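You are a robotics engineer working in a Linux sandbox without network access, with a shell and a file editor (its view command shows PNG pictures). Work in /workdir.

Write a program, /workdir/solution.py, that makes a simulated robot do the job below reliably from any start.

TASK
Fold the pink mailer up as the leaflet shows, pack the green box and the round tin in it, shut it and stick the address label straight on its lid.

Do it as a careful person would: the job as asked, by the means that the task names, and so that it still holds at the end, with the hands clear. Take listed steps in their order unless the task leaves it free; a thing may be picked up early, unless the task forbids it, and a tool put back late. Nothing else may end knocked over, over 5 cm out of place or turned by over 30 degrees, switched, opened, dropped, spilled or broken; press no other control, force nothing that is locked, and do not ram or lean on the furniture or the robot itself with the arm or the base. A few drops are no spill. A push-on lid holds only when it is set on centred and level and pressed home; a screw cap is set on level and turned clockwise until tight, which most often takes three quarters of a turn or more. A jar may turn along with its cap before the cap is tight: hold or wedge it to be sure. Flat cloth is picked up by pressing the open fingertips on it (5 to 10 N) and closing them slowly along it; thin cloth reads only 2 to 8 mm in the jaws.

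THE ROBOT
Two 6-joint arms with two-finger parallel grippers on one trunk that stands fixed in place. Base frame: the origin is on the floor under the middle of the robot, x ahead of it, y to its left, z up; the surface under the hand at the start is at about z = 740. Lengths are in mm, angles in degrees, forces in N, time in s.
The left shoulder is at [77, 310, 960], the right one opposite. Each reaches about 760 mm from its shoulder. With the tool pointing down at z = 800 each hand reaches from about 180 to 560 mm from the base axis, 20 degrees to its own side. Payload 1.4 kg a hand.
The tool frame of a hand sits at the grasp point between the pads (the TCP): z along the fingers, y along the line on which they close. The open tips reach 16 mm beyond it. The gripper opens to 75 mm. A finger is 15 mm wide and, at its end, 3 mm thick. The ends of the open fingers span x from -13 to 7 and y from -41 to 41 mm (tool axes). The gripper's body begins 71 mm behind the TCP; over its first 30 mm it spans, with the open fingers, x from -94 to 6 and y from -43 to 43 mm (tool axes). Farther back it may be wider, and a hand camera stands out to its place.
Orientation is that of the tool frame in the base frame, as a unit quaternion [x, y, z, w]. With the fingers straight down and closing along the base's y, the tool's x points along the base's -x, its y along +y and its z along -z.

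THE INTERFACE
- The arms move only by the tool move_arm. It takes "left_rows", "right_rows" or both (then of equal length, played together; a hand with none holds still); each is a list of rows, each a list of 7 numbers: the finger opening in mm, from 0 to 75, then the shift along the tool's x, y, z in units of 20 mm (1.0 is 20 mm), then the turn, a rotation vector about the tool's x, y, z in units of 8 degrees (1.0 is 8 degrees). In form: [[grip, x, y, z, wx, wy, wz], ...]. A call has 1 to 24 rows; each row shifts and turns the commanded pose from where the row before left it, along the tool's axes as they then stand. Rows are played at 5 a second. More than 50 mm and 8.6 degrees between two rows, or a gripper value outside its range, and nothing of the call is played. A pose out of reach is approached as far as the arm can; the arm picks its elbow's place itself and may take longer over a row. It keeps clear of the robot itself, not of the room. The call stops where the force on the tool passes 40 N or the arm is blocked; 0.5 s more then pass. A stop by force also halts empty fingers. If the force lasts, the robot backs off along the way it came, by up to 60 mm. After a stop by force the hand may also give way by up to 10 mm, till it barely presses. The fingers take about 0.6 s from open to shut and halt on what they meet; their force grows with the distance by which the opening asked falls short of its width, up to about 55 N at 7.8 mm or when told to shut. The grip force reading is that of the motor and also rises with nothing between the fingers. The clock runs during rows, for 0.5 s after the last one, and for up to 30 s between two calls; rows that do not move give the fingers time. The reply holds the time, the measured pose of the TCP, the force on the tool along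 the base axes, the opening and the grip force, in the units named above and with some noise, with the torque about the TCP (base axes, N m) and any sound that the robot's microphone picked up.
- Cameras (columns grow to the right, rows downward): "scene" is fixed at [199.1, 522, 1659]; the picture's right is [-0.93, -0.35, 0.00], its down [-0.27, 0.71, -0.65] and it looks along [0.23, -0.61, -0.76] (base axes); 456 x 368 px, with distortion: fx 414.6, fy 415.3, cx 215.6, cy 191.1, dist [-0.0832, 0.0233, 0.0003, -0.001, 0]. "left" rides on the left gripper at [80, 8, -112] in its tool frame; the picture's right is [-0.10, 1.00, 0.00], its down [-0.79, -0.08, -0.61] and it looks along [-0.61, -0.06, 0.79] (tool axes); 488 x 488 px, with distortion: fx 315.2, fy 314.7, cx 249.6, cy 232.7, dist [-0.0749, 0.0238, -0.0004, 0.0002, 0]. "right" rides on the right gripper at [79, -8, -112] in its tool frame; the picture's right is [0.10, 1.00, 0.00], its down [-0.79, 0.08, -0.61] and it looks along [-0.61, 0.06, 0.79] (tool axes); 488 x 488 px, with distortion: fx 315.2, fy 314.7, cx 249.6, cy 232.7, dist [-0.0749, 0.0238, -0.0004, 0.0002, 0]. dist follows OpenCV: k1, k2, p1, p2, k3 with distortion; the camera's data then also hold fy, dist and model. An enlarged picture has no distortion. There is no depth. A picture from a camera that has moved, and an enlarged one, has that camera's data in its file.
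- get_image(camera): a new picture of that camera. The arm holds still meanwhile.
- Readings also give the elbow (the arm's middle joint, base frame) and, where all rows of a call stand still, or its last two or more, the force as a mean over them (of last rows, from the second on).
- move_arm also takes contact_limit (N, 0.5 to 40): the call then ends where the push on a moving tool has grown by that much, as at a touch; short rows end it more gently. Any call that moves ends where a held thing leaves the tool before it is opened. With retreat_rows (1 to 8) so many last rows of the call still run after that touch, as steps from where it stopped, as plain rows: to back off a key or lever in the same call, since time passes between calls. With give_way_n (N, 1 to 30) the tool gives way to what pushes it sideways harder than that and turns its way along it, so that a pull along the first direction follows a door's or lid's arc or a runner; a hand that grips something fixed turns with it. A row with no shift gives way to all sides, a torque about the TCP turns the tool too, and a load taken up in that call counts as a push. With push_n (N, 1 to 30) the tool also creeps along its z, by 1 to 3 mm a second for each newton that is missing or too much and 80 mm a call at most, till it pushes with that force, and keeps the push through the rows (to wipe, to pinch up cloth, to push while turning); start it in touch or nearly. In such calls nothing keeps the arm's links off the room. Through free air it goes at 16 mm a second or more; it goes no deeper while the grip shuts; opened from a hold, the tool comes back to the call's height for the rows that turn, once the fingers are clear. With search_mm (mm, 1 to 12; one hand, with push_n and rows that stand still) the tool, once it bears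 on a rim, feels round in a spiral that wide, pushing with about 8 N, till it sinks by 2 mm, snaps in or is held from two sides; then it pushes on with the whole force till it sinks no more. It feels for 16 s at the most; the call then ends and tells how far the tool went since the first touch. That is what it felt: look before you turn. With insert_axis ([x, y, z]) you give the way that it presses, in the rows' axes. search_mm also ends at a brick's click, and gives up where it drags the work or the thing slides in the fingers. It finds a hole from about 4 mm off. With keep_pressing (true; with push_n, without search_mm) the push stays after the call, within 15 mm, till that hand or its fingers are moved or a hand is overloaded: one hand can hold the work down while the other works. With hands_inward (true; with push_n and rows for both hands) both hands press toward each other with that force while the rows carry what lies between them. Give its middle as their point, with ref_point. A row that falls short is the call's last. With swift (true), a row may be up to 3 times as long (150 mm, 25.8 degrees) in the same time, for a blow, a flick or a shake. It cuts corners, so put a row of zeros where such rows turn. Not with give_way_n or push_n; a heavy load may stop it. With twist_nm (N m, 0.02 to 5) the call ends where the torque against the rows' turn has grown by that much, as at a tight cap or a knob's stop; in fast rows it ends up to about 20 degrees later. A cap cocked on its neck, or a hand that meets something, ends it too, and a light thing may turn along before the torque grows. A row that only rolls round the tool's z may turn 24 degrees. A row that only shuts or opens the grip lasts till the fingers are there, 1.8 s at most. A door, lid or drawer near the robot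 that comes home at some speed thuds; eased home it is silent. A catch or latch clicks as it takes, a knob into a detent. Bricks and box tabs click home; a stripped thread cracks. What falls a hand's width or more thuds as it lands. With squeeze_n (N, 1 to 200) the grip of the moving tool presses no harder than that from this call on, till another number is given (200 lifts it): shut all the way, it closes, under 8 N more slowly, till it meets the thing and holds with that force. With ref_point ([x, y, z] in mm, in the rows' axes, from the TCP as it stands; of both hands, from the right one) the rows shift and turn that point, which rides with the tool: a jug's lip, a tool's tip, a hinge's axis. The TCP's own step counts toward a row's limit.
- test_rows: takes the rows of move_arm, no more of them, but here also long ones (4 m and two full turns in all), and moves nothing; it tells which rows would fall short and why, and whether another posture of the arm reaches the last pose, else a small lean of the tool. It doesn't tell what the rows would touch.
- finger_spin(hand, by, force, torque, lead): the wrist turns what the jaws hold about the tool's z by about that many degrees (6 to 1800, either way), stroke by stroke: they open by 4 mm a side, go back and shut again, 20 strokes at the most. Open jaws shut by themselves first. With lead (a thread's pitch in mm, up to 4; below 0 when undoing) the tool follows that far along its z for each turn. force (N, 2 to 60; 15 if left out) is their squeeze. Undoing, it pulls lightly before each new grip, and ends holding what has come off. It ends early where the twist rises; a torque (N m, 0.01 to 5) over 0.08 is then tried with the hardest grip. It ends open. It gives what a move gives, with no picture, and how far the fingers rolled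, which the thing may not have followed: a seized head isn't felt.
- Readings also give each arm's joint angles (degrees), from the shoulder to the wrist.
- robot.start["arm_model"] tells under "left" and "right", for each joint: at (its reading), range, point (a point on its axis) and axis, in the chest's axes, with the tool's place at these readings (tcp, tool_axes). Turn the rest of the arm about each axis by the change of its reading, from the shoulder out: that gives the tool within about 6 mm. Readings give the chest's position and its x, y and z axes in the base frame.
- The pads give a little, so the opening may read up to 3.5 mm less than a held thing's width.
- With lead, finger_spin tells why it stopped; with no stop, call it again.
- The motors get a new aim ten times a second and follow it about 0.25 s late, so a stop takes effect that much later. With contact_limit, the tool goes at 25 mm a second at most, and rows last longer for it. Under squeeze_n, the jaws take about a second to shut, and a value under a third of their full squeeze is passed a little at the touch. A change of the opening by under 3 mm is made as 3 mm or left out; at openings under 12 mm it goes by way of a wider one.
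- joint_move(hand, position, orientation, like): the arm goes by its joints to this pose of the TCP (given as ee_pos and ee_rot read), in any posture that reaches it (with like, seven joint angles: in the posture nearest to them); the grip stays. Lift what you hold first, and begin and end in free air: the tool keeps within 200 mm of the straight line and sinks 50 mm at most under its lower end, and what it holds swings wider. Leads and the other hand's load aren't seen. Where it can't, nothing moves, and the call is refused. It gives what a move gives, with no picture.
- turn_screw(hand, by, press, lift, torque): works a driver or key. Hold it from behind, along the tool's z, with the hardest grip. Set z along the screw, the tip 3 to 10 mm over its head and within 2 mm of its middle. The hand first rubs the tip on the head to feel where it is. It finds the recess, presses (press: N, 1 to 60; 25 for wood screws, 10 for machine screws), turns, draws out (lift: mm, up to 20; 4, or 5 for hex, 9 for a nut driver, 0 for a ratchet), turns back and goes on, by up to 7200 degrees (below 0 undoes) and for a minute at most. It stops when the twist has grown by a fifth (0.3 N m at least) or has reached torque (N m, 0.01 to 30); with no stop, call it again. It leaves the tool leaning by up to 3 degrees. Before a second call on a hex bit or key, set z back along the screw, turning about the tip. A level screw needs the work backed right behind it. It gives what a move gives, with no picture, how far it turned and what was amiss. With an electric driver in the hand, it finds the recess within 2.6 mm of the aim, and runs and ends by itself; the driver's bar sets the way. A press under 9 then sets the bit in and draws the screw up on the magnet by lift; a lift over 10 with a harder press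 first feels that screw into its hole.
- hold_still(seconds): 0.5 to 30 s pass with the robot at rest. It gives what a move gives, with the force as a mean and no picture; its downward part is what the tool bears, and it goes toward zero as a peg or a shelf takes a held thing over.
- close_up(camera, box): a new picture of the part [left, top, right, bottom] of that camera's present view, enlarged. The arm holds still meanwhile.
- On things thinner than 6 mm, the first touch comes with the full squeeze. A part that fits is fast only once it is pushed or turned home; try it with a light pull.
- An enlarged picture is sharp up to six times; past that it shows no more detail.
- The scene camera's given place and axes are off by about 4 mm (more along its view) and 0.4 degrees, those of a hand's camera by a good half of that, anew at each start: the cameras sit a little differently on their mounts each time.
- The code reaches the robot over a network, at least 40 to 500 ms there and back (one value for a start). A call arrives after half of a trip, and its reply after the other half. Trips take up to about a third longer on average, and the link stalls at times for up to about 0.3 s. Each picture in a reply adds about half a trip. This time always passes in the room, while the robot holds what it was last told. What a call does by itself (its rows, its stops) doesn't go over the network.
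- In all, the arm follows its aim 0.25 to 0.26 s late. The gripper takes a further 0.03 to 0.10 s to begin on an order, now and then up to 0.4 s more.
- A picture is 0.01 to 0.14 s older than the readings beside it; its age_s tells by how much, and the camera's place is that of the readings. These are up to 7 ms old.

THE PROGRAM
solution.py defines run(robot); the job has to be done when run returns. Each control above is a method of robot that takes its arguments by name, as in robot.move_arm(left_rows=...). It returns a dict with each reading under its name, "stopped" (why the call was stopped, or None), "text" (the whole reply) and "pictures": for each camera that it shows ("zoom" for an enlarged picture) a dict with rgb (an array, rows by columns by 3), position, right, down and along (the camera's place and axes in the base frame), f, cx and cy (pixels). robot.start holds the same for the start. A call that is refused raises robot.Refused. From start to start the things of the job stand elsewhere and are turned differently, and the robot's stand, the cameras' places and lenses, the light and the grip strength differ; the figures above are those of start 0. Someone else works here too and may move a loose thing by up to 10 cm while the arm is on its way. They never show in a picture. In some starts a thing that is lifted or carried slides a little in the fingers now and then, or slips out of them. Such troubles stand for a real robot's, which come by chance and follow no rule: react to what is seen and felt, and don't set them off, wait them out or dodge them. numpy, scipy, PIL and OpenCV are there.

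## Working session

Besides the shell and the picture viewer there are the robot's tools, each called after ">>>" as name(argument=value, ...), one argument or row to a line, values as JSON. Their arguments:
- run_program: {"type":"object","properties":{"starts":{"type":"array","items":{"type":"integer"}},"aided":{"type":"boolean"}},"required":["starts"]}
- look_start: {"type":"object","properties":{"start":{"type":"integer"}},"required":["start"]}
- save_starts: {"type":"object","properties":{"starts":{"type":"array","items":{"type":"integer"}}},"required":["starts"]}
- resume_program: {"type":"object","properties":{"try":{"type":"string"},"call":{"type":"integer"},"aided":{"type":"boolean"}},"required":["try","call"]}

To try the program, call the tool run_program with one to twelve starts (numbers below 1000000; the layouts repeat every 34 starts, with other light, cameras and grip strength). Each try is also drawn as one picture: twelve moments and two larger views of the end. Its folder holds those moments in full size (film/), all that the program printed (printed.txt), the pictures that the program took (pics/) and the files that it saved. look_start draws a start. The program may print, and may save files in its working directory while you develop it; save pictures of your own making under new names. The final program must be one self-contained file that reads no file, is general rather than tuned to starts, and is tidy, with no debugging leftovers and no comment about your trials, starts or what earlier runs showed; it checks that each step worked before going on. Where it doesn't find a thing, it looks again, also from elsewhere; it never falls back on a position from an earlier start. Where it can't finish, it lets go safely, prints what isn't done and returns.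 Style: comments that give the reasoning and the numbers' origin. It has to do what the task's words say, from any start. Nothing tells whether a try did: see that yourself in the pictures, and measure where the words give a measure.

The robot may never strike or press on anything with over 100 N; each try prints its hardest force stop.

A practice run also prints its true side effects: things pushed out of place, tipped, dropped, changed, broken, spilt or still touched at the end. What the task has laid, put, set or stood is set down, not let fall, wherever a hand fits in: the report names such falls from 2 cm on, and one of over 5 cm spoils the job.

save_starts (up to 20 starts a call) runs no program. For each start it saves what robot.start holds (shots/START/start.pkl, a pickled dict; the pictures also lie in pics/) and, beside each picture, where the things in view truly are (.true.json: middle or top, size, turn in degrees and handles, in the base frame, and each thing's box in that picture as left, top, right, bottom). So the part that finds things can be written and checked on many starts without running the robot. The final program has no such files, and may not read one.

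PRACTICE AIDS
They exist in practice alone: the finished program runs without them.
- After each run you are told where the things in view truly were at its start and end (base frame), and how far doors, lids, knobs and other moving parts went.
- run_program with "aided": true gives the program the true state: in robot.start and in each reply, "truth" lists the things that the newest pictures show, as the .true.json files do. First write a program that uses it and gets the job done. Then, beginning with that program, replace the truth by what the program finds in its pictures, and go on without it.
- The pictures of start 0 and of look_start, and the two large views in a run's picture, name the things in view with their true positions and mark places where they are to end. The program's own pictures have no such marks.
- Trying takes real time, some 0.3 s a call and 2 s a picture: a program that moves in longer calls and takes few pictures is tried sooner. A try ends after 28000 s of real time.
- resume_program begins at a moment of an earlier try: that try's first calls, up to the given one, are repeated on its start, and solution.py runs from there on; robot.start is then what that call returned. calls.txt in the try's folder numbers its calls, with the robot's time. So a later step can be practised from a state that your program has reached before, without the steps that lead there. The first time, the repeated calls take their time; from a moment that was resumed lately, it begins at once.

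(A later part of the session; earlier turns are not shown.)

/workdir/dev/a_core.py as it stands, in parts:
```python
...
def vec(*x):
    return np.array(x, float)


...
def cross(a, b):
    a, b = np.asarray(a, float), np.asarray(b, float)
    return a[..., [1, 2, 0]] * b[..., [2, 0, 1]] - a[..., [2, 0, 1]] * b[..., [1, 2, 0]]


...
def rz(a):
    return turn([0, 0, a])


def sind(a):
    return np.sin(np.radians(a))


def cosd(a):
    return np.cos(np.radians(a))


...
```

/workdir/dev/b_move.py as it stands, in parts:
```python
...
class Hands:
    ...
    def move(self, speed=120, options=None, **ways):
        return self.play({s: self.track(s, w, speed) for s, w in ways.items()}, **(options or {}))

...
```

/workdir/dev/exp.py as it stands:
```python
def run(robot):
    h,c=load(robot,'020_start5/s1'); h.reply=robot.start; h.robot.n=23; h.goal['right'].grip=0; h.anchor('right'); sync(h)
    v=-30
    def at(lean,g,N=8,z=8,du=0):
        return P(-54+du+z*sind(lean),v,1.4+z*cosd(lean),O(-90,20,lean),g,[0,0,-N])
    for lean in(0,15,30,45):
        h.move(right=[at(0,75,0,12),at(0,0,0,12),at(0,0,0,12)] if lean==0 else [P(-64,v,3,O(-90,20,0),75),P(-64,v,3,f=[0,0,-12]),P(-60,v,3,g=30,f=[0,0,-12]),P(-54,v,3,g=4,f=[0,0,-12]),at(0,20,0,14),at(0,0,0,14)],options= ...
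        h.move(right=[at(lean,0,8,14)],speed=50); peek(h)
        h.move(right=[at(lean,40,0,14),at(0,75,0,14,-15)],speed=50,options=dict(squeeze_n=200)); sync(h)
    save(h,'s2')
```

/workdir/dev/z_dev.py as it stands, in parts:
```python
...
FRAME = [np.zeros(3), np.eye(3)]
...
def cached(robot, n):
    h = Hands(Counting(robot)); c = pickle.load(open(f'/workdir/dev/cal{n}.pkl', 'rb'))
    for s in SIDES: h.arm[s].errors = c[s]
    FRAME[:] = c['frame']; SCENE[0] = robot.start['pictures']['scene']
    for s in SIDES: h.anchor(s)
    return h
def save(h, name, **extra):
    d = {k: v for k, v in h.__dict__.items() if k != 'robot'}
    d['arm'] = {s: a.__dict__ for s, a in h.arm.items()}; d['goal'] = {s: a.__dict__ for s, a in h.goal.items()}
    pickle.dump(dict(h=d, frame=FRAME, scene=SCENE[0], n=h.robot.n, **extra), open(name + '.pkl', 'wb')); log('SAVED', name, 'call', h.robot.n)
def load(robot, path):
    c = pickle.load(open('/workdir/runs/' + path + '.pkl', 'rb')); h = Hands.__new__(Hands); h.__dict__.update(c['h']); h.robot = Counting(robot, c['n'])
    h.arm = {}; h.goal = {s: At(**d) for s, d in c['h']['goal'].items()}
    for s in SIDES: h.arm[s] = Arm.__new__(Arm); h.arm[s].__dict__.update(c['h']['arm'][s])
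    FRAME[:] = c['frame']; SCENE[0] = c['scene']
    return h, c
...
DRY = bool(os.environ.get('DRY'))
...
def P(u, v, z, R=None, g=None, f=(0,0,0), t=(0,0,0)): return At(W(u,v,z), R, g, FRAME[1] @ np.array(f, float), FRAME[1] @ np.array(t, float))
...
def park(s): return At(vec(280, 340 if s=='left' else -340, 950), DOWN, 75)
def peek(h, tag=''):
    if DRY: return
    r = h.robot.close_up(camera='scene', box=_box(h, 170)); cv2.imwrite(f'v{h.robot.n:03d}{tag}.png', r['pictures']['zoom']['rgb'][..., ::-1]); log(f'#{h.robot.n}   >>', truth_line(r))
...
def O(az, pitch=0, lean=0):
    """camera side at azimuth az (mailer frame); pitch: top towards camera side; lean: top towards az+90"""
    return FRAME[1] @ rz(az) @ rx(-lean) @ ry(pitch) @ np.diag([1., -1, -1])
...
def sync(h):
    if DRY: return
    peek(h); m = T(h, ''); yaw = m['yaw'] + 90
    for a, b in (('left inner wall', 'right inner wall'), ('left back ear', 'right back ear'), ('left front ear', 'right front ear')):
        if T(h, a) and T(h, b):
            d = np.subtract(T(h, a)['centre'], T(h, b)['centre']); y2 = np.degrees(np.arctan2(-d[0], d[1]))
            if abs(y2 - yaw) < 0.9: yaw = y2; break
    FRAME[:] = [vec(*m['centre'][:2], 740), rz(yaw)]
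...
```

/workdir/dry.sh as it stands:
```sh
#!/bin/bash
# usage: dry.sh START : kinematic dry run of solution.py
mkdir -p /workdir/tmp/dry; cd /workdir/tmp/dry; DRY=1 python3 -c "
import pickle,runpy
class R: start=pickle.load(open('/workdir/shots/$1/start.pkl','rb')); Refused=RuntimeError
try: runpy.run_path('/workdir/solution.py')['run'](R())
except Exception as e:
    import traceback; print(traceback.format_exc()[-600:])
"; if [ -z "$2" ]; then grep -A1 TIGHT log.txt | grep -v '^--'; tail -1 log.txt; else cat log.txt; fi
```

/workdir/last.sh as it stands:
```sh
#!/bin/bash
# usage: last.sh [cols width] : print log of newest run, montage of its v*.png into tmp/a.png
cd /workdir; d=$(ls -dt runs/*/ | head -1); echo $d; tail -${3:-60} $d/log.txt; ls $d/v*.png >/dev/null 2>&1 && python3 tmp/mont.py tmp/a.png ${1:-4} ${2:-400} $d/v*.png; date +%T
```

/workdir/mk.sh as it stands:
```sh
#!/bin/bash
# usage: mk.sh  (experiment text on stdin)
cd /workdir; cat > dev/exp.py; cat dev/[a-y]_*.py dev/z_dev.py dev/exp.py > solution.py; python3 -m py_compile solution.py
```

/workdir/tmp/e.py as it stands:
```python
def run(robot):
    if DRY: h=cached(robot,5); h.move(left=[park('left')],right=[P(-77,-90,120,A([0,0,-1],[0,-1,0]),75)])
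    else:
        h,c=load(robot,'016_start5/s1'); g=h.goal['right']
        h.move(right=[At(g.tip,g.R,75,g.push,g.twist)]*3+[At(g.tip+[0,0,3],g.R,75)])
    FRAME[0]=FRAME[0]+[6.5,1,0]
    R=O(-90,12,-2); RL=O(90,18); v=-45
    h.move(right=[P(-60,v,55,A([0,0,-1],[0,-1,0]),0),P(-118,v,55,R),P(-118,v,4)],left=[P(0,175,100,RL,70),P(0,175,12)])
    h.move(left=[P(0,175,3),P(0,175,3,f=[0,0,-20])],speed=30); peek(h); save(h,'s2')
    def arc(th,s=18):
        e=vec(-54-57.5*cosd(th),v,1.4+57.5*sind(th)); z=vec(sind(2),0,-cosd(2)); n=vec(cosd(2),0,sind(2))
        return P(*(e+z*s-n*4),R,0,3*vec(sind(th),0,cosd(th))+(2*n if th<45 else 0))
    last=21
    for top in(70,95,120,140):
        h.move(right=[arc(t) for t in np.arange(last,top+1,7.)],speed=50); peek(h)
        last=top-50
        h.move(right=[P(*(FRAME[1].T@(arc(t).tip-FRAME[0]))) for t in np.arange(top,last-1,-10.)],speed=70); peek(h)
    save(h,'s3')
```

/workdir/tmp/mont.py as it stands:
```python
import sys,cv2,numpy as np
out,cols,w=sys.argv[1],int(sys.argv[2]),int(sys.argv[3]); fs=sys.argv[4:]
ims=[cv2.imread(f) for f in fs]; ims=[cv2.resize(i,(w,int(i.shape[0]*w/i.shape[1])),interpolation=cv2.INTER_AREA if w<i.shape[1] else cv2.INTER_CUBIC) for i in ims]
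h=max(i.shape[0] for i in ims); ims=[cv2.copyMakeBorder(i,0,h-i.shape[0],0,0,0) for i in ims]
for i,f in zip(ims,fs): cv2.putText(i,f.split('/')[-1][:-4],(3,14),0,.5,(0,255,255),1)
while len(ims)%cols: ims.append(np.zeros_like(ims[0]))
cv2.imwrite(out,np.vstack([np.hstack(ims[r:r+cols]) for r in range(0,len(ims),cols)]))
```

>>> resume_program(
  try="runs/020_start5",
  call=23,
  aided=true,
)

```text
start 5: the program ran to its end; ended at 98 s after 22 calls; force stops 1, the hardest at 40 N; side effects: none; picture: runs/021_start5/film.png
truly, at the start (base frame, mm): pink mailer middle [338.0, -79.0, 741.0], turned -88.0 degrees; green box middle [502.0, 187.0, 749.0], turned -137.0 degrees; pink mailer inside top [342.0, -79.0, 743.0], turned -88.0 degrees; round tin middle [325.0, 218.0, 748.0], turned -100.0 degrees; address label middle [443.0, -295.0, 815.0], turned -103.0 degrees; pink mailer left front ear middle [252.0, 26.0, 741.0], turned to -0.0 degrees (shut 90.0, open 0.0); pink mailer left wall top middle [332.0, 70.0, 741.0], turned to 0.0 degrees (shut 90.0, open 0.0); pink mailer left inner wall middle [331.0, 102.0, 741.0], turned to 0.0 degrees (shut 90.0, open 0.0); pink mailer left outer wall middle [333.0, 38.0, 741.0], turned to -0.0 degrees (shut 90.0, open 0.0); pink mailer right front ear middle [260.0, -191.0, 741.0], turned to -0.0 degrees (shut 90.0, open 0.0); pink mailer right outer wall middle [342.0, -197.0, 741.0], turned to -0.0 degrees (shut 90.0, open 0.0); pink mailer front wall middle [255.0, -82.0, 741.0], turned to 0.0 degrees (shut 90.0, open 0.0); pink mailer right wall top middle [343.0, -229.0, 741.0], turned to 0.0 degrees (shut 90.0, open 0.0); pink mailer left back ear middle [415.0, 32.0, 741.0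], turned to 0.0 degrees (shut 90.0, open 0.0); pink mailer right inner wall middle [344.0, -261.0, 741.0], turned to 0.0 degrees (shut 90.0, open 0.0); pink mailer right back ear middle [423.0, -185.0, 741.0], turned to 0.0 degrees (shut 90.0, open 0.0)
truly, at the end (base frame, mm): pink mailer middle [404.0, -55.0, 741.0], turned -93.0 degrees; green box middle [502.0, 187.0, 749.0], turned -137.0 degrees; pink mailer inside top [408.0, -56.0, 743.0], turned -93.0 degrees; round tin middle [325.0, 218.0, 748.0], turned -100.0 degrees; address label middle [443.0, -295.0, 815.0], turned -103.0 degrees; pink mailer front wall middle [339.0, -52.0, 768.0], turned to 67.1 degrees (shut 90.0, open 0.0); pink mailer right front ear middle [334.0, -160.0, 767.0], turned to -0.2 degrees (shut 90.0, open 0.0); pink mailer right outer wall middle [398.0, -173.0, 742.0], turned to 0.2 degrees (shut 90.0, open 0.0); pink mailer right wall top middle [397.0, -205.0, 742.0], turned to 0.0 degrees (shut 90.0, open 0.0); pink mailer left front ear middle [345.0, 56.0, 767.0], turned to 0.0 degrees (shut 90.0, open 0.0); pink mailer right inner wall middle [395.0, -237.0, 742.0], turned to 0.0 degrees (shut 90.0, open 0.0); pink mailer back wall middle [488.0, -60.0, 741.0], turned to -0.0 degrees (shut 90.0, open 0.0); pink mailer right back ear middle [480.0, -168.0, 742.0], turned to 0.4 degrees (shut 90.0, open 0.0); pink mailer left outer wall middle [410.0, 62.0, 742.0], turned to 0.3 degrees (shut 90.0, open 0.0); pink mailer left wall top middle [412.0, 94.0, 742.0], turned to -0.1 degrees (shut 90.0, open 0.0); pink mailer left back ear middle [492.0, 49.0, 742.0], turned to 0.8 degrees (shut 90.0, open 0.0)
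truly, parts that move: pink mailer left front ear turns from 90 (shut) to 0 (open) degrees: -0 at the start, -0 to 0.1 on the way, 0 at the end; pink mailer left wall top turns from 90 (shut) to 0 (open) degrees: 0 at the start, -0.1 to 0 on the way, -0.1 at the end; pink mailer left inner wall turns from 90 (shut) to 0 (open) degrees: 0 at the start, 0 to 0 on the way, 0 at the end; pink mailer left outer wall turns from 90 (shut) to 0 (open) degrees: -0 at the start, -0 to 0.8 on the way, 0.3 at the end; pink mailer right front ear turns from 90 (shut) to 0 (open) degrees: -0 at the start, -0.2 to -0 on the way, -0.2 at the end; pink mailer right outer wall turns from 90 (shut) to 0 (open) degrees: -0 at the start, -0 to 0.7 on the way, 0.2 at the end; pink mailer front wall turns from 90 (shut) to 0 (open) degrees: 0 at the start, 0 to 133.6 on the way, 67.1 at the end; pink mailer right wall top turns from 90 (shut) to 0 (open) degrees: 0 at the start, -0.1 to 0.1 on the way, 0 at the end
```

```bash
cd /workdir; ./last.sh 5 300
```

```text
runs/021_start5/
#25   >> M[368.0, -72.0, 742.0] 2.0 tilt 0 F=83 Ro=1 Lbe=1
#26 64.1 R at [-40.  -23.1  21.1] d [14.   6.9  7.7] r [ 1.1 -3.   0.1] F [1.2 0.2 4.6] w 2.2 g 50.8 
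#27 65.6 R at [-41.4 -23.1  20.2] d [12.6  6.9  4.8] r [ 1.  -2.8  0.3] F [0.9 0.3 8.6] w 2.2 g 50.8 
#28   >> M[384.0, -64.0, 741.0] 1.0 tilt 0 F=86 Lbe=1
#29 67.5 R at [-68.4 -31.3  14.2] d [ 0.6 -1.3 -1.2] r [-0.3  0.3  0.2] F [ 1.4 -0.4  0. ] w 75.0 g 0.0 
#30   >> M[390.0, -65.0, 742.0] 1.0 tilt 0 F=47 Lbe=1
#31 73.5 R at [-52.9 -28.6  14.7] d [ 1.1  1.4 -0.7] r [ 0.2 -0.2  0.2] F [-3.3 -1.5  0.1] w 2.2 g 40.6 
#32 74.9 R at [-49.6 -29.7  12.4] d [ 0.8  0.3 -2.5] r [ 0.2 -0.3  0.4] F [-3.3 -2.6  5.4] w 2.2 g 39.9 
#33   >> M[391.0, -62.0, 741.0] 1.0 tilt 0 F=104 Lbe=1
#34 77.1 R at [-68.9 -30.9  13.7] d [ 0.1 -0.9 -1.7] r [-0.3  0.5  0.3] F [ 3.3  1.3 -0.6] w 75.0 g 0.0 
#35   >> M[395.0, -62.0, 742.0] -1.0 tilt 0 F=53 Lbe=1
#36 82.9 R at [-55.1 -28.5  15.6] d [-1.1  1.5  0.2] r [0.2 0.2 0.1] F [-0.6  0.4  0. ] w 2.1 g 50.9 
#37 84.5 R at [-44.4 -29.1  11.7] d [ 2.6  0.9 -1.9] r [ 0.2 -0.9  0.3] F [-5.  -1.9  6.6] w 2.1 g 50.9 
#38   >> M[396.0, -58.0, 741.0] -1.0 tilt 0 F=119 Lbe=1
#39 87.1 R at [-68.4 -30.8  15.1] d [ 0.6 -0.8 -0.3] r [ 0.   0.4 -0.2] F [ 5.3  1.9 -1.1] w 74.6 g 0.1 
#40   >> M[401.0, -58.0, 742.0] -2.0 tilt 0 F=59 Lbe=1
#41 92.7 R at [-56.8 -30.4  14.7] d [-2.8 -0.4 -0.7] r [-0.2  0.6  0.3] F [0.4 0.  0.5] w 2.2 g 38.5 
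#42 94.7 R at [-41.7 -29.5   8.8] d [ 2.4  0.5 -2.5] r [ 0.1 -1.3  0.5] F [-8.  -3.7  6.8] w 2.2 g 38.5 
#43   >> M[401.0, -56.0, 741.0] -2.0 tilt 0 F=134 Lbe=1
#44 97.7 R at [-68.7 -30.6  14.2] d [ 0.3 -0.6 -1.2] r [-0.3  0.3 -0.1] F [ 3.6  2.1 -1.8] w 75.0 g 0.0 
#45   >> M[404.0, -55.0, 741.0] -3.0 tilt 0 F=67 Lbe=1
SAVED s2 call 45
11:24:03
```

View /workdir/tmp/a.png

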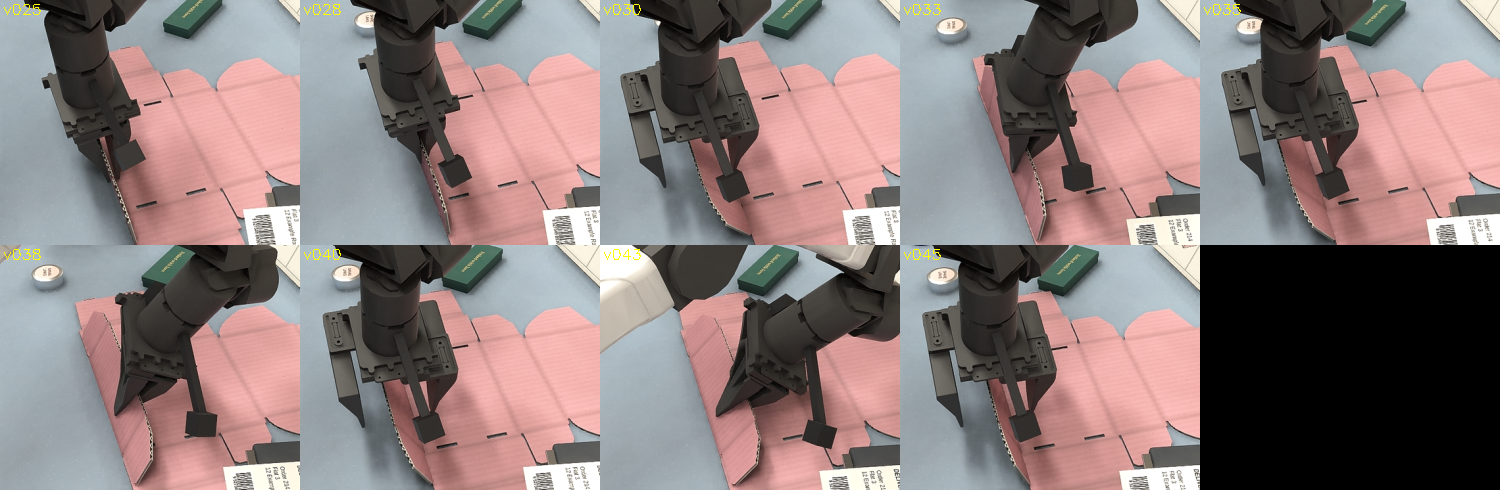

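```bash
cd /workdir; ./mk.sh <<'E'
def run(robot):
    h,c=load(robot,'021_start5/s2')
    v=-30
    def at(lean,g,N=8,z=8,du=0):
        return P(-54+du+z*sind(lean),v,1.4+z*cosd(lean),O(-90,25,lean),g,[0,0,-N])
    def grab(z):
        h.move(right=[P(-64,v,3,O(-90,25,0),75),P(-64,v,3,f=[0,0,-12]),P(-60,v,3,g=30,f=[0,0,-12]),P(-54,v,3,g=4,f=[0,0,-12]),at(0,14,0,z),at(0,0,0,z)],options=dict(squeeze_n=40),speed=50)
    grab(14)
    h.move(right=[at(40,0,8,14)],speed=50); peek(h); h.robot.hold_still(seconds=30); peek(h)
    h.move(right=[at(0,0,8,14),at(0,10,0,14),at(-15,30,0,14),at(0,75,0,14,-15)],speed=50,options=dict(squeeze_n=200)); sync(h)
    save(h,'s3')
    grab(40)
    h.move(right=[at(30,0,8,40)],speed=50); peek(h)
    def outer(th,lean,w,N,r=40):
        p=vec(-54-r*cosd(th),v,1.4+r*sind(th))+1.4*vec(-sind(th),0,-cosd(th))
        y=vec(cosd(lean),0,-sind(lean)); F=vec(0.3*N*sind(th),0,-N); m=p+y*w/2
        return P(*m,O(-90,25,lean),w,F,cross(p-m,F))
    h.move(right=[outer(120,30,10,4),outer(125,25,40,4),outer(135,15,50,4)],speed=40,options=dict(squeeze_n=200)); peek(h)
    h.move(right=[outer(150,8,50,5),outer(165,2,50,6),outer(178,-3,50,12)],speed=40); peek(h)
    h.move(right=[outer(t,0,50,0) for t in (165,150,130,110,90,70)],speed=60); sync(h)
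    save(h,'s4')
E
```

```text
(no output)
```

>>> resume_program(
  try="runs/021_start5",
  call=45,
  aided=true,
)

```text
start 5: the program ran to its end; ended at 155 s after 16 calls; force stops 0; side effects: none; picture: runs/022_start5/film.png
truly, at the start (base frame, mm): pink mailer middle [338.0, -79.0, 741.0], turned -88.0 degrees; green box middle [502.0, 187.0, 749.0], turned -137.0 degrees; pink mailer inside top [342.0, -79.0, 743.0], turned -88.0 degrees; round tin middle [325.0, 218.0, 748.0], turned -100.0 degrees; address label middle [443.0, -295.0, 815.0], turned -103.0 degrees; pink mailer left front ear middle [252.0, 26.0, 741.0], turned to -0.0 degrees (shut 90.0, open 0.0); pink mailer left wall top middle [332.0, 70.0, 741.0], turned to 0.0 degrees (shut 90.0, open 0.0); pink mailer left inner wall middle [331.0, 102.0, 741.0], turned to 0.0 degrees (shut 90.0, open 0.0); pink mailer left outer wall middle [333.0, 38.0, 741.0], turned to -0.0 degrees (shut 90.0, open 0.0); pink mailer right front ear middle [260.0, -191.0, 741.0], turned to -0.0 degrees (shut 90.0, open 0.0); pink mailer right outer wall middle [342.0, -197.0, 741.0], turned to -0.0 degrees (shut 90.0, open 0.0); pink mailer front wall middle [255.0, -82.0, 741.0], turned to 0.0 degrees (shut 90.0, open 0.0); pink mailer right wall top middle [343.0, -229.0, 741.0], turned to 0.0 degrees (shut 90.0, open 0.0); pink mailer left back ear middle [415.0, 32.0, 741.0], turned to 0.0 degrees (shut 90.0, open 0.0); pink mailer right inner wall middle [344.0, -261.0, 741.0], turned to 0.0 degrees (shut 90.0, open 0.0); pink mailer right back ear middle [423.0, -185.0, 741.0], turned to 0.0 degrees (shut 90.0, open 0.0)
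truly, at the end (base frame, mm): pink mailer middle [417.0, -60.0, 742.0], turned -97.0 degrees; green box middle [513.0, 193.0, 749.0], turned -131.0 degrees; pink mailer inside top [421.0, -60.0, 743.0], turned -97.0 degrees; round tin middle [325.0, 218.0, 748.0], turned -100.0 degrees; address label middle [443.0, -295.0, 815.0], turned -103.0 degrees; pink mailer front wall middle [358.0, -53.0, 770.0], turned to 78.6 degrees (shut 90.0, open 0.0); pink mailer right front ear middle [345.0, -160.0, 769.0], turned to -1.1 degrees (shut 90.0, open 0.0); pink mailer right outer wall middle [403.0, -176.0, 742.0], turned to -0.0 degrees (shut 90.0, open 0.0); pink mailer right wall top middle [399.0, -208.0, 742.0], turned to 0.1 degrees (shut 90.0, open 0.0); pink mailer left front ear middle [370.0, 55.0, 769.0], turned to -1.1 degrees (shut 90.0, open 0.0); pink mailer back wall middle [500.0, -69.0, 742.0], turned to 0.1 degrees (shut 90.0, open 0.0); pink mailer right inner wall middle [396.0, -240.0, 742.0], turned to 0.1 degrees (shut 90.0, open 0.0); pink mailer right back ear middle [485.0, -177.0, 742.0], turned to 0.4 degrees (shut 90.0, open 0.0); pink mailer left outer wall middle [431.0, 57.0, 742.0], turned to 0.0 degrees (shut 90.0, open 0.0); pink mailer left wall top middle [435.0, 89.0, 742.0], turned to -0.0 degrees (shut 90.0, open 0.0); pink mailer left back ear middle [511.0, 39.0, 742.0], turned to 0.8 degrees (shut 90.0, open 0.0)
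truly, parts that move: pink mailer left front ear turns from 90 (shut) to 0 (open) degrees: -0 at the start, -3.7 to 0.1 on the way, -1.1 at the end; pink mailer left wall top turns from 90 (shut) to 0 (open) degrees: 0 at the start, -0.1 to 0 on the way, -0 at the end; pink mailer left inner wall turns from 90 (shut) to 0 (open) degrees: 0 at the start, 0 to 0 on the way, 0 at the end; pink mailer left outer wall turns from 90 (shut) to 0 (open) degrees: -0 at the start, -0 to 0.5 on the way, 0 at the end; pink mailer right front ear turns from 90 (shut) to 0 (open) degrees: -0 at the start, -3.7 to -0 on the way, -1.1 at the end; pink mailer right outer wall turns from 90 (shut) to 0 (open) degrees: -0 at the start, -0 to 0.7 on the way, -0 at the end; pink mailer front wall turns from 90 (shut) to 0 (open) degrees: 0 at the start, 0 to 138.3 on the way, 78.6 at the end; pink mailer right wall top turns from 90 (shut) to 0 (open) degrees: 0 at the start, -0.1 to 0.1 on the way, 0.1 at the end
```

```bash
cd /workdir; ./last.sh 4 300
```

```text
runs/022_start5/
#46 102.9 R at [-57.2 -31.1  12.8] d [-3.2 -1.1 -2.6] r [-0.6  0.6  0.1] F [-0.   0.3  0.4] w 2.1 g 50.1 
#47 104.7 R at [-44.4 -30.8   8.4] d [ 0.6 -0.8 -3.7] r [-0.3 -1.   0.8] F [-9.2 -1.7  9. ] w 2.1 g 50.6 
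#48   >> M[403.0, -55.0, 741.0] -3.0 tilt 0 F=129 Lbe=1
#50   >> M[403.0, -55.0, 741.0] -3.0 tilt 0 F=129 Lbe=1
#51 139.4 R at [-68.  -28.9  16.9] d [1.  1.1 1.5] r [ 0.3 -0.2 -0.1] F [-3.  -1.6  1.3] w 75.0 g 0.0 
#52   >> M[404.0, -56.0, 742.0] -5.0 tilt 0 F=75 Lbe=1
SAVED s3 call 52
#53 145.0 R at [-53.1 -29.5  39.7] d [ 0.9  0.5 -1.7] r [ 0.  -0.   0.1] F [ 0.8  0.9 -0.1] w 2.6 g 47.6 
#54 146.6 R at [-32.2 -29.9  33.1] d [ 1.8  0.1 -3. ] r [-0.1 -1.   0.5] F [-7.2 -3.1  6. ] w 2.6 g 48.3 
#55   >> M[404.0, -58.0, 741.0] -4.0 tilt 0 F=119 Lbe=1
#56 148.8 R at [-11.7 -33.4  20.2] d [-9.1 -3.4 -4. ] r [-0.7  2.7 -0.3] F [-0.8  0.4  2.6] w 50.6 g 1.7 
#57   >> M[407.0, -58.0, 741.0] -4.0 tilt 0 F=114 Lbe=1
#58 151.0 R at [-10.1 -32.8  13.1] d [-20.9  -2.8   7.6] r [ 0.   5.9 -0.5] F [ 1.  -0.3 19.7] w 50.7 g 1.4 
#59   >> M[407.0, -58.0, 741.0] -4.0 tilt 0 F=138 Rfe=-4 Lfe=-4 Lbe=1
#60 154.6 R at [-44.4 -28.8  38.3] d [-0.4  1.2 -0.2] r [-0.2  0.5  0.2] F [ 2.8  1.5 -1. ] w 50.4 g 0.1 
#61   >> M[417.0, -60.0, 742.0] -7.0 tilt 0 F=79 Rfe=-1 Lfe=-1 Lbe=1
SAVED s4 call 61
11:29:09
```

View /workdir/tmp/a.png

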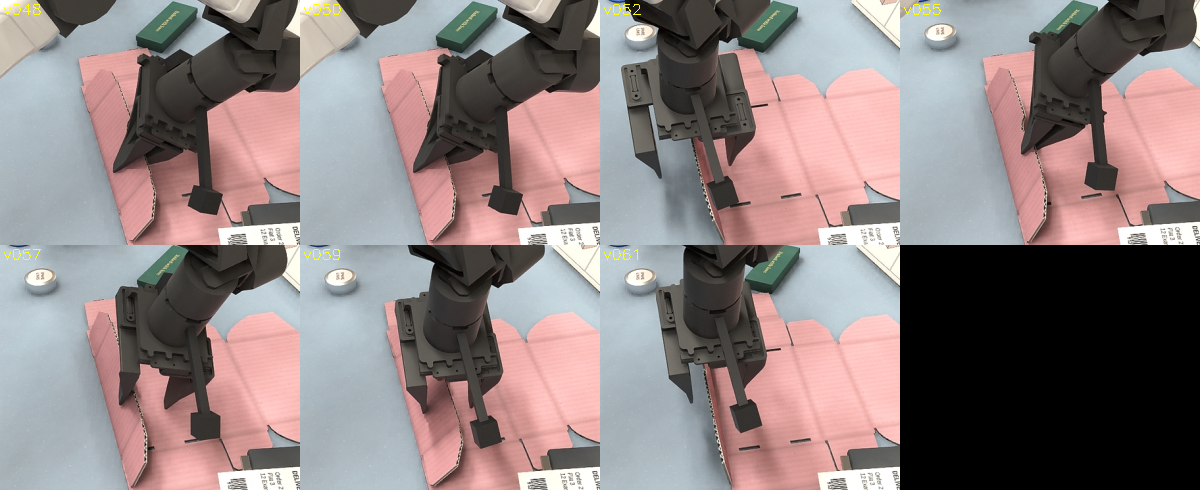

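```bash
cd /workdir; ./mk.sh <<'E'
def run(robot):
    if DRY: h=cached(robot,5); FRAME[:]=[vec(417,-60,740),rz(-7)]; h.move(left=[park('left')],right=[P(-45,-30,38,O(-90,25),50)])
    else: h,c=load(robot,'022_start5/s4')
    v=-60; R=O(-90,25,0)
    h.move(right=[P(-45,v,90,R,0),P(-45,v,40)],left=[P(10,120,140,O(90,28),60),P(10,70,60),P(10,70,10)])
    h.move(left=[P(10,70,3),P(10,70,3,f=[0,0,-24])],speed=30)
    def arc(th,F,r=42,gap=4.5):
        n=vec(sind(th),0,cosd(th))
        return P(*(vec(-54-r*cosd(th),v,1.4+r*sind(th))+n*gap*max(sind(th),.4)),R,0,-n*F)
    def back(th): h.move(right=[arc(t,0,gap=8) for t in np.arange(th,96,10.)],speed=40); peek(h)
    for lo in(60,35,5):
        h.move(right=[arc(t,1+(80-t)*0.07) for t in np.arange(80,lo-1,-5.)],speed=40); peek(h)
        back(lo)
    save(h,'s5')
E
./dry.sh 5
```

```text
    TIGHT body 99 arms 7
#2 r [-45. -60.  40.] q [ 29.  23. 122.  18.  74. -54.] l [10. 70. 10.] q [ 34.  45.  91.  25.  65. -57.]
SAVED s5 call 9
```

>>> resume_program(
  try="runs/022_start5",
  call=61,
  aided=true,
)

```text
start 5: the program ran to its end; ended at 182 s after 15 calls; force stops 1, the hardest at 48 N; side effects: mo mailer front is still touched; picture: runs/023_start5/film.png
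truly, at the start (base frame, mm): pink mailer middle [338.0, -79.0, 741.0], turned -88.0 degrees; green box middle [502.0, 187.0, 749.0], turned -137.0 degrees; pink mailer inside top [342.0, -79.0, 743.0], turned -88.0 degrees; round tin middle [325.0, 218.0, 748.0], turned -100.0 degrees; address label middle [443.0, -295.0, 815.0], turned -103.0 degrees; pink mailer left front ear middle [252.0, 26.0, 741.0], turned to -0.0 degrees (shut 90.0, open 0.0); pink mailer left wall top middle [332.0, 70.0, 741.0], turned to 0.0 degrees (shut 90.0, open 0.0); pink mailer left inner wall middle [331.0, 102.0, 741.0], turned to 0.0 degrees (shut 90.0, open 0.0); pink mailer left outer wall middle [333.0, 38.0, 741.0], turned to -0.0 degrees (shut 90.0, open 0.0); pink mailer right front ear middle [260.0, -191.0, 741.0], turned to -0.0 degrees (shut 90.0, open 0.0); pink mailer right outer wall middle [342.0, -197.0, 741.0], turned to -0.0 degrees (shut 90.0, open 0.0); pink mailer front wall middle [255.0, -82.0, 741.0], turned to 0.0 degrees (shut 90.0, open 0.0); pink mailer right wall top middle [343.0, -229.0, 741.0], turned to 0.0 degrees (shut 90.0, open 0.0); pink mailer left back ear middle [415.0, 32.0, 741.0], turned to 0.0 degrees (shut 90.0, open 0.0); pink mailer right inner wall middle [344.0, -261.0, 741.0], turned to 0.0 degrees (shut 90.0, open 0.0); pink mailer right back ear middle [423.0, -185.0, 741.0], turned to 0.0 degrees (shut 90.0, open 0.0)
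truly, at the end (base frame, mm): pink mailer middle [422.0, -69.0, 742.0], turned -99.0 degrees; green box middle [513.0, 193.0, 749.0], turned -131.0 degrees; pink mailer inside top [426.0, -70.0, 743.0], turned -99.0 degrees; round tin middle [325.0, 218.0, 748.0], turned -100.0 degrees; address label middle [443.0, -295.0, 815.0], turned -103.0 degrees; pink mailer left outer wall middle [440.0, 47.0, 742.0], turned to 0.2 degrees (shut 90.0, open 0.0); pink mailer left front ear middle [385.0, 47.0, 769.0], turned to -1.1 degrees (shut 90.0, open 0.0); pink mailer front wall middle [369.0, -61.0, 770.0], turned to 90.4 degrees (shut 90.0, open 0.0); pink mailer left wall top middle [445.0, 79.0, 742.0], turned to 0.0 degrees (shut 90.0, open 0.0); pink mailer right front ear middle [352.0, -168.0, 769.0], turned to -1.1 degrees (shut 90.0, open 0.0); pink mailer left back ear middle [519.0, 26.0, 742.0], turned to 0.7 degrees (shut 90.0, open 0.0); pink mailer left inner wall middle [450.0, 111.0, 742.0], turned to 0.0 degrees (shut 90.0, open 0.0); pink mailer right outer wall middle [404.0, -185.0, 742.0], turned to 0.8 degrees (shut 90.0, open 0.0); pink mailer back wall middle [504.0, -82.0, 742.0], turned to -0.0 degrees (shut 90.0, open 0.0); pink mailer right wall top middle [400.0, -217.0, 742.0], turned to 0.7 degrees (shut 90.0, open 0.0); pink mailer right inner wall middle [395.0, -249.0, 743.0], turned to 0.4 degrees (shut 90.0, open 0.0)
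truly, parts that move: pink mailer left front ear turns from 90 (shut) to 0 (open) degrees: -0 at the start, -3.7 to -0 on the way, -1.1 at the end; pink mailer left wall top turns from 90 (shut) to 0 (open) degrees: 0 at the start, -0.1 to 0 on the way, 0 at the end; pink mailer left inner wall turns from 90 (shut) to 0 (open) degrees: 0 at the start, 0 to 0 on the way, 0 at the end; pink mailer left outer wall turns from 90 (shut) to 0 (open) degrees: -0 at the start, -0 to 0.3 on the way, 0.2 at the end; pink mailer right front ear turns from 90 (shut) to 0 (open) degrees: -0 at the start, -3.7 to -0 on the way, -1.1 at the end; pink mailer right outer wall turns from 90 (shut) to 0 (open) degrees: -0 at the start, -0 to 2.1 on the way, 0.8 at the end; pink mailer front wall turns from 90 (shut) to 0 (open) degrees: 0 at the start, 0 to 138.3 on the way, 90.4 at the end; pink mailer right wall top turns from 90 (shut) to 0 (open) degrees: 0 at the start, 0 to 0.7 on the way, 0.7 at the end
```

```bash
cd /workdir; ./last.sh 3 330
```

```text
runs/023_start5/
    TIGHT body 99 arms 7
#62 159.8 R at [-46.7 -58.2  56.3] d [-1.7  1.8 16.3] r [ 0.2  0.9 -0.5] F [-2.1 -0.7 11. ] w 1.8 g 50.5 
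#62 159.8 L at [ 8.9 68.7 14. ] d [-1.1 -1.3  4. ] r [-0.   0.1 -0.4] F [-2.5  2.1  3.9] w 60.1 g 0.1 
#63 162.8 L at [ 3.6 71.9 -0.6] d [-6.4  1.9 -3.6] r [ 0.8  1.  -0.5] F [-1.7 -0.5 22. ] w 59.9 g 0.1 
#64 164.6 R at [-57.5 -55.1  56.2] d [14.2  4.9 16.4] r [ 1.4 -2.5 -0.6] F [ 1.7 -2.5 12.5] w 1.8 g 51.4 
#65   >> M[419.0, -77.0, 741.0] -8.0 tilt 0 Lfe=-1 F=85 Rfe=-1 Lbe=1 Ro=2 Rt=1
#66 166.2 R at [-49.5 -57.6  56.4] d [-3.5  2.4 13. ] r [ 0.8  1.2 -0.7] F [-2.5 -3.8  8.4] w 1.8 g 50.7 
#67   >> M[419.0, -77.0, 741.0] -8.0 tilt 0 Lfe=-1 F=90 Rfe=-1 Lbe=1 Ro=1 Rt=1
#68 169.2 R at [-66.5 -54.2  53.5] d [20.4  5.8 25.9] r [ 1.3 -3.8 -0.6] F [ 1.  -5.6 22.6] w 2.0 g 51.1 
#69   >> M[419.0, -77.0, 741.0] -8.0 tilt 0 Lfe=-1 F=77 Rfe=-1 Lbe=1 Ro=1 Rt=1
#70 172.1 R at [-47.4 -57.6  56.2] d [-5.   2.4 13.6] r [ 0.4  1.2 -1. ] F [-5.3 -2.2  8.8] w 1.8 g 50.9 
#71   >> M[419.0, -76.0, 741.0] -8.0 tilt 0 Lfe=-1 F=92 Rfe=-1 Lbe=1 Ro=1 Rt=1
    ! stopped in row 17 (right hand): the force on the tool passed its limit at 48 N (the readings are from after the stop); the commanded pose is now the measured one
#72 176.3 R at [-63.  -56.7  56.3] d [32.7  3.3 49.4] r [ 1.  -5.8 -1. ] F [-0.3 -2.2  2. ] w 1.8 g 51.2 stopped in row 17 (right hand): the force on the tool passed its limit at 48 N (the readings are from after the stop); the commanded pose is now the measured one
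#74   >> M[417.0, -77.0, 742.0] -9.0 tilt 0 F=80 Lfe=-1 Rfe=-1 Lbe=1 Ro=1 Rt=1
#75 182.2 R at [-46.5 -50.3  55.8] d [-4.1  9.7 13.2] r [ 2.3  0.8 -0.6] F [-7.4 -2.6 10.8] w 1.8 g 50.9 
#76   >> M[422.0, -69.0, 742.0] -9.0 tilt 0 Lfe=-1 F=90 Rfe=-1 Lbe=1 Ro=1 Rt=1
SAVED s5 call 76
11:41:53
```

View /workdir/tmp/a.png

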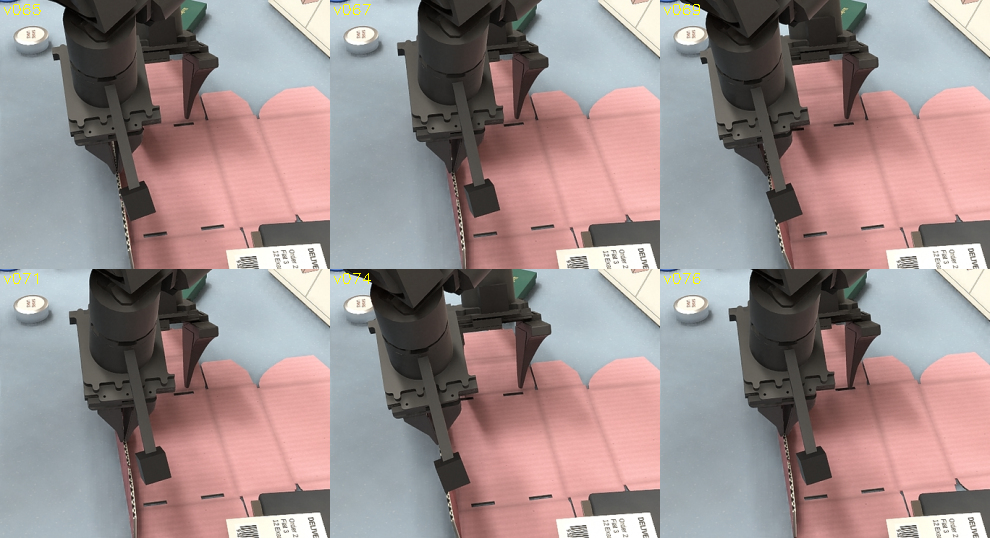

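```bash
cd /workdir; sed -i 's/h.move(right=\[P(-45,v,90,R,0),P(-45,v,40)\]/h.move(right=[P(-45,v,80,R),P(-40,v,85,R,0),P(-40,v,85),P(-40,v,85),P(-40,v,85),P(-42,v,40)]/' dev/exp.py; cp dev/exp.py tmp/e.py; ./mk.sh < tmp/e.py; ./dry.sh 5
```

```text
    TIGHT body 99 arms 8
#2 r [-42. -60.  40.] q [ 29.  23. 121.  18.  74. -54.] l [10. 70. 10.] q [ 34.  45.  91.  25.  65. -57.]
SAVED s5 call 9
```

>>> resume_program(
  try="runs/022_start5",
  call=61,
  aided=true,
)

```text
start 5: the program ran to its end; ended at 181 s after 14 calls; force stops 0; side effects: mo mailer is still touched; picture: runs/024_start5/film.png
truly, at the start (base frame, mm): pink mailer middle [338.0, -79.0, 741.0], turned -88.0 degrees; green box middle [502.0, 187.0, 749.0], turned -137.0 degrees; pink mailer inside top [342.0, -79.0, 743.0], turned -88.0 degrees; round tin middle [325.0, 218.0, 748.0], turned -100.0 degrees; address label middle [443.0, -295.0, 815.0], turned -103.0 degrees; pink mailer left front ear middle [252.0, 26.0, 741.0], turned to -0.0 degrees (shut 90.0, open 0.0); pink mailer left wall top middle [332.0, 70.0, 741.0], turned to 0.0 degrees (shut 90.0, open 0.0); pink mailer left inner wall middle [331.0, 102.0, 741.0], turned to 0.0 degrees (shut 90.0, open 0.0); pink mailer left outer wall middle [333.0, 38.0, 741.0], turned to -0.0 degrees (shut 90.0, open 0.0); pink mailer right front ear middle [260.0, -191.0, 741.0], turned to -0.0 degrees (shut 90.0, open 0.0); pink mailer right outer wall middle [342.0, -197.0, 741.0], turned to -0.0 degrees (shut 90.0, open 0.0); pink mailer front wall middle [255.0, -82.0, 741.0], turned to 0.0 degrees (shut 90.0, open 0.0); pink mailer right wall top middle [343.0, -229.0, 741.0], turned to 0.0 degrees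 (shut 90.0, open 0.0); pink mailer left back ear middle [415.0, 32.0, 741.0], turned to 0.0 degrees (shut 90.0, open 0.0); pink mailer right inner wall middle [344.0, -261.0, 741.0], turned to 0.0 degrees (shut 90.0, open 0.0); pink mailer right back ear middle [423.0, -185.0, 741.0], turned to 0.0 degrees (shut 90.0, open 0.0)
truly, at the end (base frame, mm): pink mailer middle [417.0, -60.0, 741.0], turned -97.0 degrees; green box middle [513.0, 193.0, 749.0], turned -131.0 degrees; pink mailer inside top [421.0, -60.0, 743.0], turned -97.0 degrees; round tin middle [325.0, 218.0, 748.0], turned -100.0 degrees; address label middle [443.0, -295.0, 815.0], turned -103.0 degrees; pink mailer left outer wall middle [431.0, 57.0, 741.0], turned to 0.0 degrees (shut 90.0, open 0.0); pink mailer right front ear middle [325.0, -158.0, 753.0], turned to 0.0 degrees (shut 90.0, open 0.0); pink mailer left wall top middle [435.0, 89.0, 742.0], turned to -0.0 degrees (shut 90.0, open 0.0); pink mailer left back ear middle [511.0, 39.0, 742.0], turned to 0.8 degrees (shut 90.0, open 0.0); pink mailer front wall middle [337.0, -50.0, 753.0], turned to 24.1 degrees (shut 90.0, open 0.0); pink mailer right outer wall middle [403.0, -176.0, 742.0], turned to 0.0 degrees (shut 90.0, open 0.0); pink mailer left front ear middle [351.0, 58.0, 753.0], turned to 0.0 degrees (shut 90.0, open 0.0); pink mailer left inner wall middle [438.0, 121.0, 742.0], turned to 0.0 degrees (shut 90.0, open 0.0); pink mailer back wall middle [500.0, -69.0, 741.0], turned to 0.0 degrees (shut 90.0, open 0.0); pink mailer right wall top middle [399.0, -208.0, 742.0], turned to 0.1 degrees (shut 90.0, open 0.0); pink mailer right inner wall middle [396.0, -240.0, 742.0], turned to 0.1 degrees (shut 90.0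, open 0.0)
truly, parts that move: pink mailer left front ear turns from 90 (shut) to 0 (open) degrees: -0 at the start, -1.1 to -0 on the way, 0 at the end; pink mailer left wall top turns from 90 (shut) to 0 (open) degrees: 0 at the start, 0 to 0 on the way, -0 at the end; pink mailer left inner wall turns from 90 (shut) to 0 (open) degrees: 0 at the start, 0 to 0 on the way, 0 at the end; pink mailer left outer wall turns from 90 (shut) to 0 (open) degrees: -0 at the start, -0 to -0 on the way, 0 at the end; pink mailer right front ear turns from 90 (shut) to 0 (open) degrees: -0 at the start, -1.1 to -0 on the way, 0 at the end; pink mailer right outer wall turns from 90 (shut) to 0 (open) degrees: -0 at the start, -0 to -0 on the way, 0 at the end; pink mailer front wall turns from 90 (shut) to 0 (open) degrees: 0 at the start, 0 to 78.6 on the way, 24.1 at the end; pink mailer right wall top turns from 90 (shut) to 0 (open) degrees: 0 at the start, 0 to 0.1 on the way, 0.1 at the end
```

```bash
cd /workdir; ./last.sh 3 330
```

```text
runs/024_start5/
    TIGHT body 99 arms 8
#62 159.8 R at [-40.  -59.2  42.6] d [2.  0.8 2.6] r [ 0.1 -0.3 -0.1] F [-0.6  0.9  1. ] 
#62 159.8 L at [ 8.9 69.9 14. ] d [-1.1 -0.1  4. ] r [-0.1 -0.2 -0.1] F [0.6 0.2 2.7] w 60.1 g 0.1 
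#63 162.8 L at [ 2.1 72.7 -1.8] d [-7.9  2.7 -4.8] r [ 0.9  1.2 -0.4] F [ 2.6 -1.5 21.9] w 60.1 g 0.1 
#64 164.6 R at [-80.  -63.8  35.5] d [-8.3 -3.8 -4.2] r [-0.9  2.2  0.1] F [-1.6 -3.   0.7] 
#65   >> M[417.0, -60.0, 741.0] -7.0 tilt 0 Rfe=-1 F=49 Lbe=1 Lfe=-1
#66 166.2 R at [-44.9 -58.1  45.4] d [1.1 1.9 2. ] r [ 0.  -0.  -0.1] F [-2.1 -2.   0.4] 
#67   >> M[417.0, -60.0, 741.0] -7.0 tilt 0 Rfe=-1 F=62 Lfe=-1 Lbe=1
#68 169.2 R at [-94.8 -63.6  24.8] d [-7.8 -3.6 -2.8] r [-1.   1.7  0.2] F [2.  0.2 1.5] 
#69   >> M[417.0, -60.0, 741.0] -7.0 tilt 0 Rfe=-1 F=27 Lbe=1 Lfe=-1
#70 172.2 R at [-43.  -57.5  42.7] d [-0.6  2.5  0.2] r [-0.  -0.3 -0.3] F [-1.9 -0.   0.3] 
#71   >> M[417.0, -60.0, 741.0] -7.0 tilt 0 Rfe=-1 F=52 Lbe=1 Lfe=-1
#72 176.3 R at [-101.3  -67.2    3.5] d [-5.6 -7.2 -3.3] r [-1.9  1.6 -0.3] F [ 1.8 -0.1  7.4] 
#73   >> M[417.0, -60.0, 741.0] -7.0 tilt 0 Lbe=1
#74 180.3 R at [-41.9 -57.9  43.5] d [0.5 2.1 0.9] r [ 0.3 -0.3 -0.2] F [-5.5 -3.4  1.2] 
#75   >> M[417.0, -60.0, 741.0] -7.0 tilt 0 Lbe=1 F=24
SAVED s5 call 75
11:44:19
```

```bash
cd /workdir; cat > tmp/lay.py <<'E'
import json,glob,numpy as np,pickle
out={}
for n in range(34):
    T={}
    for f in sorted(glob.glob(f'shots/{n}/**/*.true.json',recursive=True)):
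        d=json.load(open(f)); d=d if isinstance(d,list) else d.get('things',d)
        for t in d: T.setdefault(t['name'],t)
    m=T['pink mailer']; o=np.array(m['centre'][:2]); a=np.radians(m['yaw']+90); R=np.array([[np.cos(a),-np.sin(a)],[np.sin(a),np.cos(a)]])
    s=f"{n:2d} x{o[0]:4.0f} y{o[1]:5.0f} a{m['yaw']+90:4.0f} |"; out[n]=dict(o=o,yaw=m['yaw']+90)
    for k in('green box','round tin','address label'):
        if k in T:
            t=T[k]; p=(np.array(t['centre'][:2])-o)@R; out[n][k]=(np.array(t['centre']),t['yaw']); s+=f" {p[0]:4.0f},{p[1]:4.0f} {(t['yaw']-m['yaw'])%180 if k!='address label' else t['yaw']-m['yaw']:4.0f} |" if k!='round tin' else f" {p[0]:4.0f},{p[1]:4.0f} |"
        else: s+='  -- |'
    print(s)
pickle.dump(out,open('tmp/lay.pkl','wb'))
E
python3 tmp/lay.py; ls tmp/*.png; sed -n 1,30p tmp/maps.py
```

```text
 0 x 363 y  -50 a  19 |  306, 141  162 |  149, 192 |   87,-368  -25 |
 1 x 381 y  -84 a  16 |  118, 247   73 |  263, 297 |   95,-197  -17 |
 2 x 346 y   55 a   3 |   93, 271   38 |  281, 335 |  119,-232   14 |
 3 x 308 y  -15 a -21 |   97, 321   27 |  198, 287 |  239,-134    6 |
 4 x 359 y  -36 a  -9 |  174, 250   67 |  -44, 299 |  182,-253   -4 |
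 5 x 338 y  -79 a   2 |  173, 260  131 |   -3, 297 |   97,-220  -15 |
 6 x 361 y   15 a -12 |  117, 212   15 |  170, 377 |  225,-240   24 |
 7 x 248 y  101 a   1 |  203, 245  137 |  145, 144 |  115,-333   -8 |
 8 x 341 y    7 a   5 |  258, 209  174 |  112, 243 |  164,-206  -15 |
 9 x 269 y   58 a  11 |  287, 194   32 |  184, 182 |  112,-272  -28 |
10 x 318 y  -14 a  29 |  127, 202  165 |  269, 174 |  -76,-284  -42 |
11 x 254 y    8 a  -9 |   -5, 321  163 |  135, 251 |  246,-190   28 |
12 x 287 y  158 a -14 |  296, 197   93 |  101, 229 |  244,-273   16 |
13 x 387 y -132 a  -2 |  182, 216   78 |  167, 344 |  140,-220   20 |
14 x 321 y  -39 a   4 |   58, 239   74 |  164, 246 |  113,-272  -13 |
15 x 292 y   85 a  -9 |  143, 274  149 |  -13, 307 |  147,-238   -5 |
16 x 367 y   27 a   2 |  205, 217  170 |    2, 300 |  144,-261   -4 |
17 x 341 y   26 a -20 |  279, 240  120 |   85, 268 |  258,-181   21 |
18 x 361 y    5 a -10 |  141, 335  107 |   92, 221 |  207,-182   -3 |
19 x 223 y   42 a  22 |  259, 155   65 |  319, 214 |  107,-297  -40 |
20 x 311 y   -7 a -17 |  122, 226  126 |  265, 162 |  258,-205   -6 |
21 x 291 y  -22 a  -6 |  -71, 300   59 |  263, 345 |  151,-239   -5 |
22 x 263 y   41 a  -8 |  156, 223   90 |   76, 324 |  244,-251    5 |
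23 x 313 y  -69 a -18 |   62, 336   29 |  176, 362 |  210,-158   -4 |
24 x 232 y   50 a  -2 |  325,  87  167 |  346, 241 |  252,-298   31 |
25 x 285 y   62 a -21 |   45, 276   96 |  201, 274 |  237,-193   -4 |
26 x 415 y   54 a  38 |  376,  87  177 |  139, 244 |  -53,-320  -17 |
27 x 245 y   32 a  20 |  334, 187   80 |  359,  51 |   62,-264  -20 |
28 x 358 y  -22 a  31 |  297, 102   40 |  307, 217 |   73,-230  -27 |
29 x 343 y   20 a   4 |  307, 136   88 |  179, 281 |  207,-286    0 |
30 x 350 y -115 a  15 |    6, 299  174 |  125, 221 |   70,-200  -43 |
31 x 222 y   97 a   2 |  145, 234   17 |  291, 216 |  196,-319   18 |
32 x 291 y -116 a  17 |  173, 211   90 |  288, 232 |   62,-230  -11 |
33 x 314 y   82 a  14 |  290, 210  116 |  169, 190 |   97,-247  -41 |
tmp/a.png
tmp/b.png
tmp/m0.png
tmp/m1.png
tmp/m2.png
tmp/rect.png
tmp/s0.png
for f in('base0','kin0','vis0'): exec(open(f'dev/{f}.py').read())
import json
outs=[]
for i in range(34):
    st=pickle.load(open(f'shots/{i}/start.pkl','rb')); p=st['pictures']['scene']; C,c=cam(p)
    T={}
    for cc in ['scene','left','right']:
        for t in json.load(open(f'shots/{i}/pics/000_{cc}.true.json'))['things']: T[t['name']]=t
    S=.3; Y,X=np.meshgrid(np.arange(500,-500,-1/S),np.arange(850,50,-1/S)); m=proj(p,C,c,np.stack([X,Y,0*X+741],-1)).astype('f4')
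    im=cv2.remap(p['rgb'],m[...,0],m[...,1],cv2.INTER_LINEAR)
    px=lambda P:np.c_[(500-P[:,1])*S,(850-P[:,0])*S].astype('i4')
    t=T['pink mailer']; cv2.polylines(im,[px(OUT@rz(t['yaw']+90)[:2,:2].T+t['centre'][:2])],True,(255,0,0))
    sq=np.array([[1,1],[1,-1],[-1,-1],[-1,1]])/2
    for n in('green box','round tin'):
        t=T[n]; cv2.polylines(im,[px((sq*t['size'][:2])@rz(t['yaw'])[:2,:2].T+t['centre'][:2])],True,(0,255,0))
    t=T['address label']; cv2.polylines(im,[px((sq*[120,118]+[0,43])@rz(t['yaw'])[:2,:2].T+t['centre'][:2])],True,(255,255,0))
    for x in(200,400,600): cv2.line(im,(0,int((850-x)*S)),(12,int((850-x)*S)),(0,255,255))
    cv2.putText(im,str(i),(3,14),0,.5,(255,255,0),1); outs.append(im)
while len(outs)%6: outs.append(0*im)
cv2.imwrite('tmp/a.png',np.vstack([np.hstack(outs[i:i+6]) for i in range(0,len(outs),6)])[...,::-1])
```

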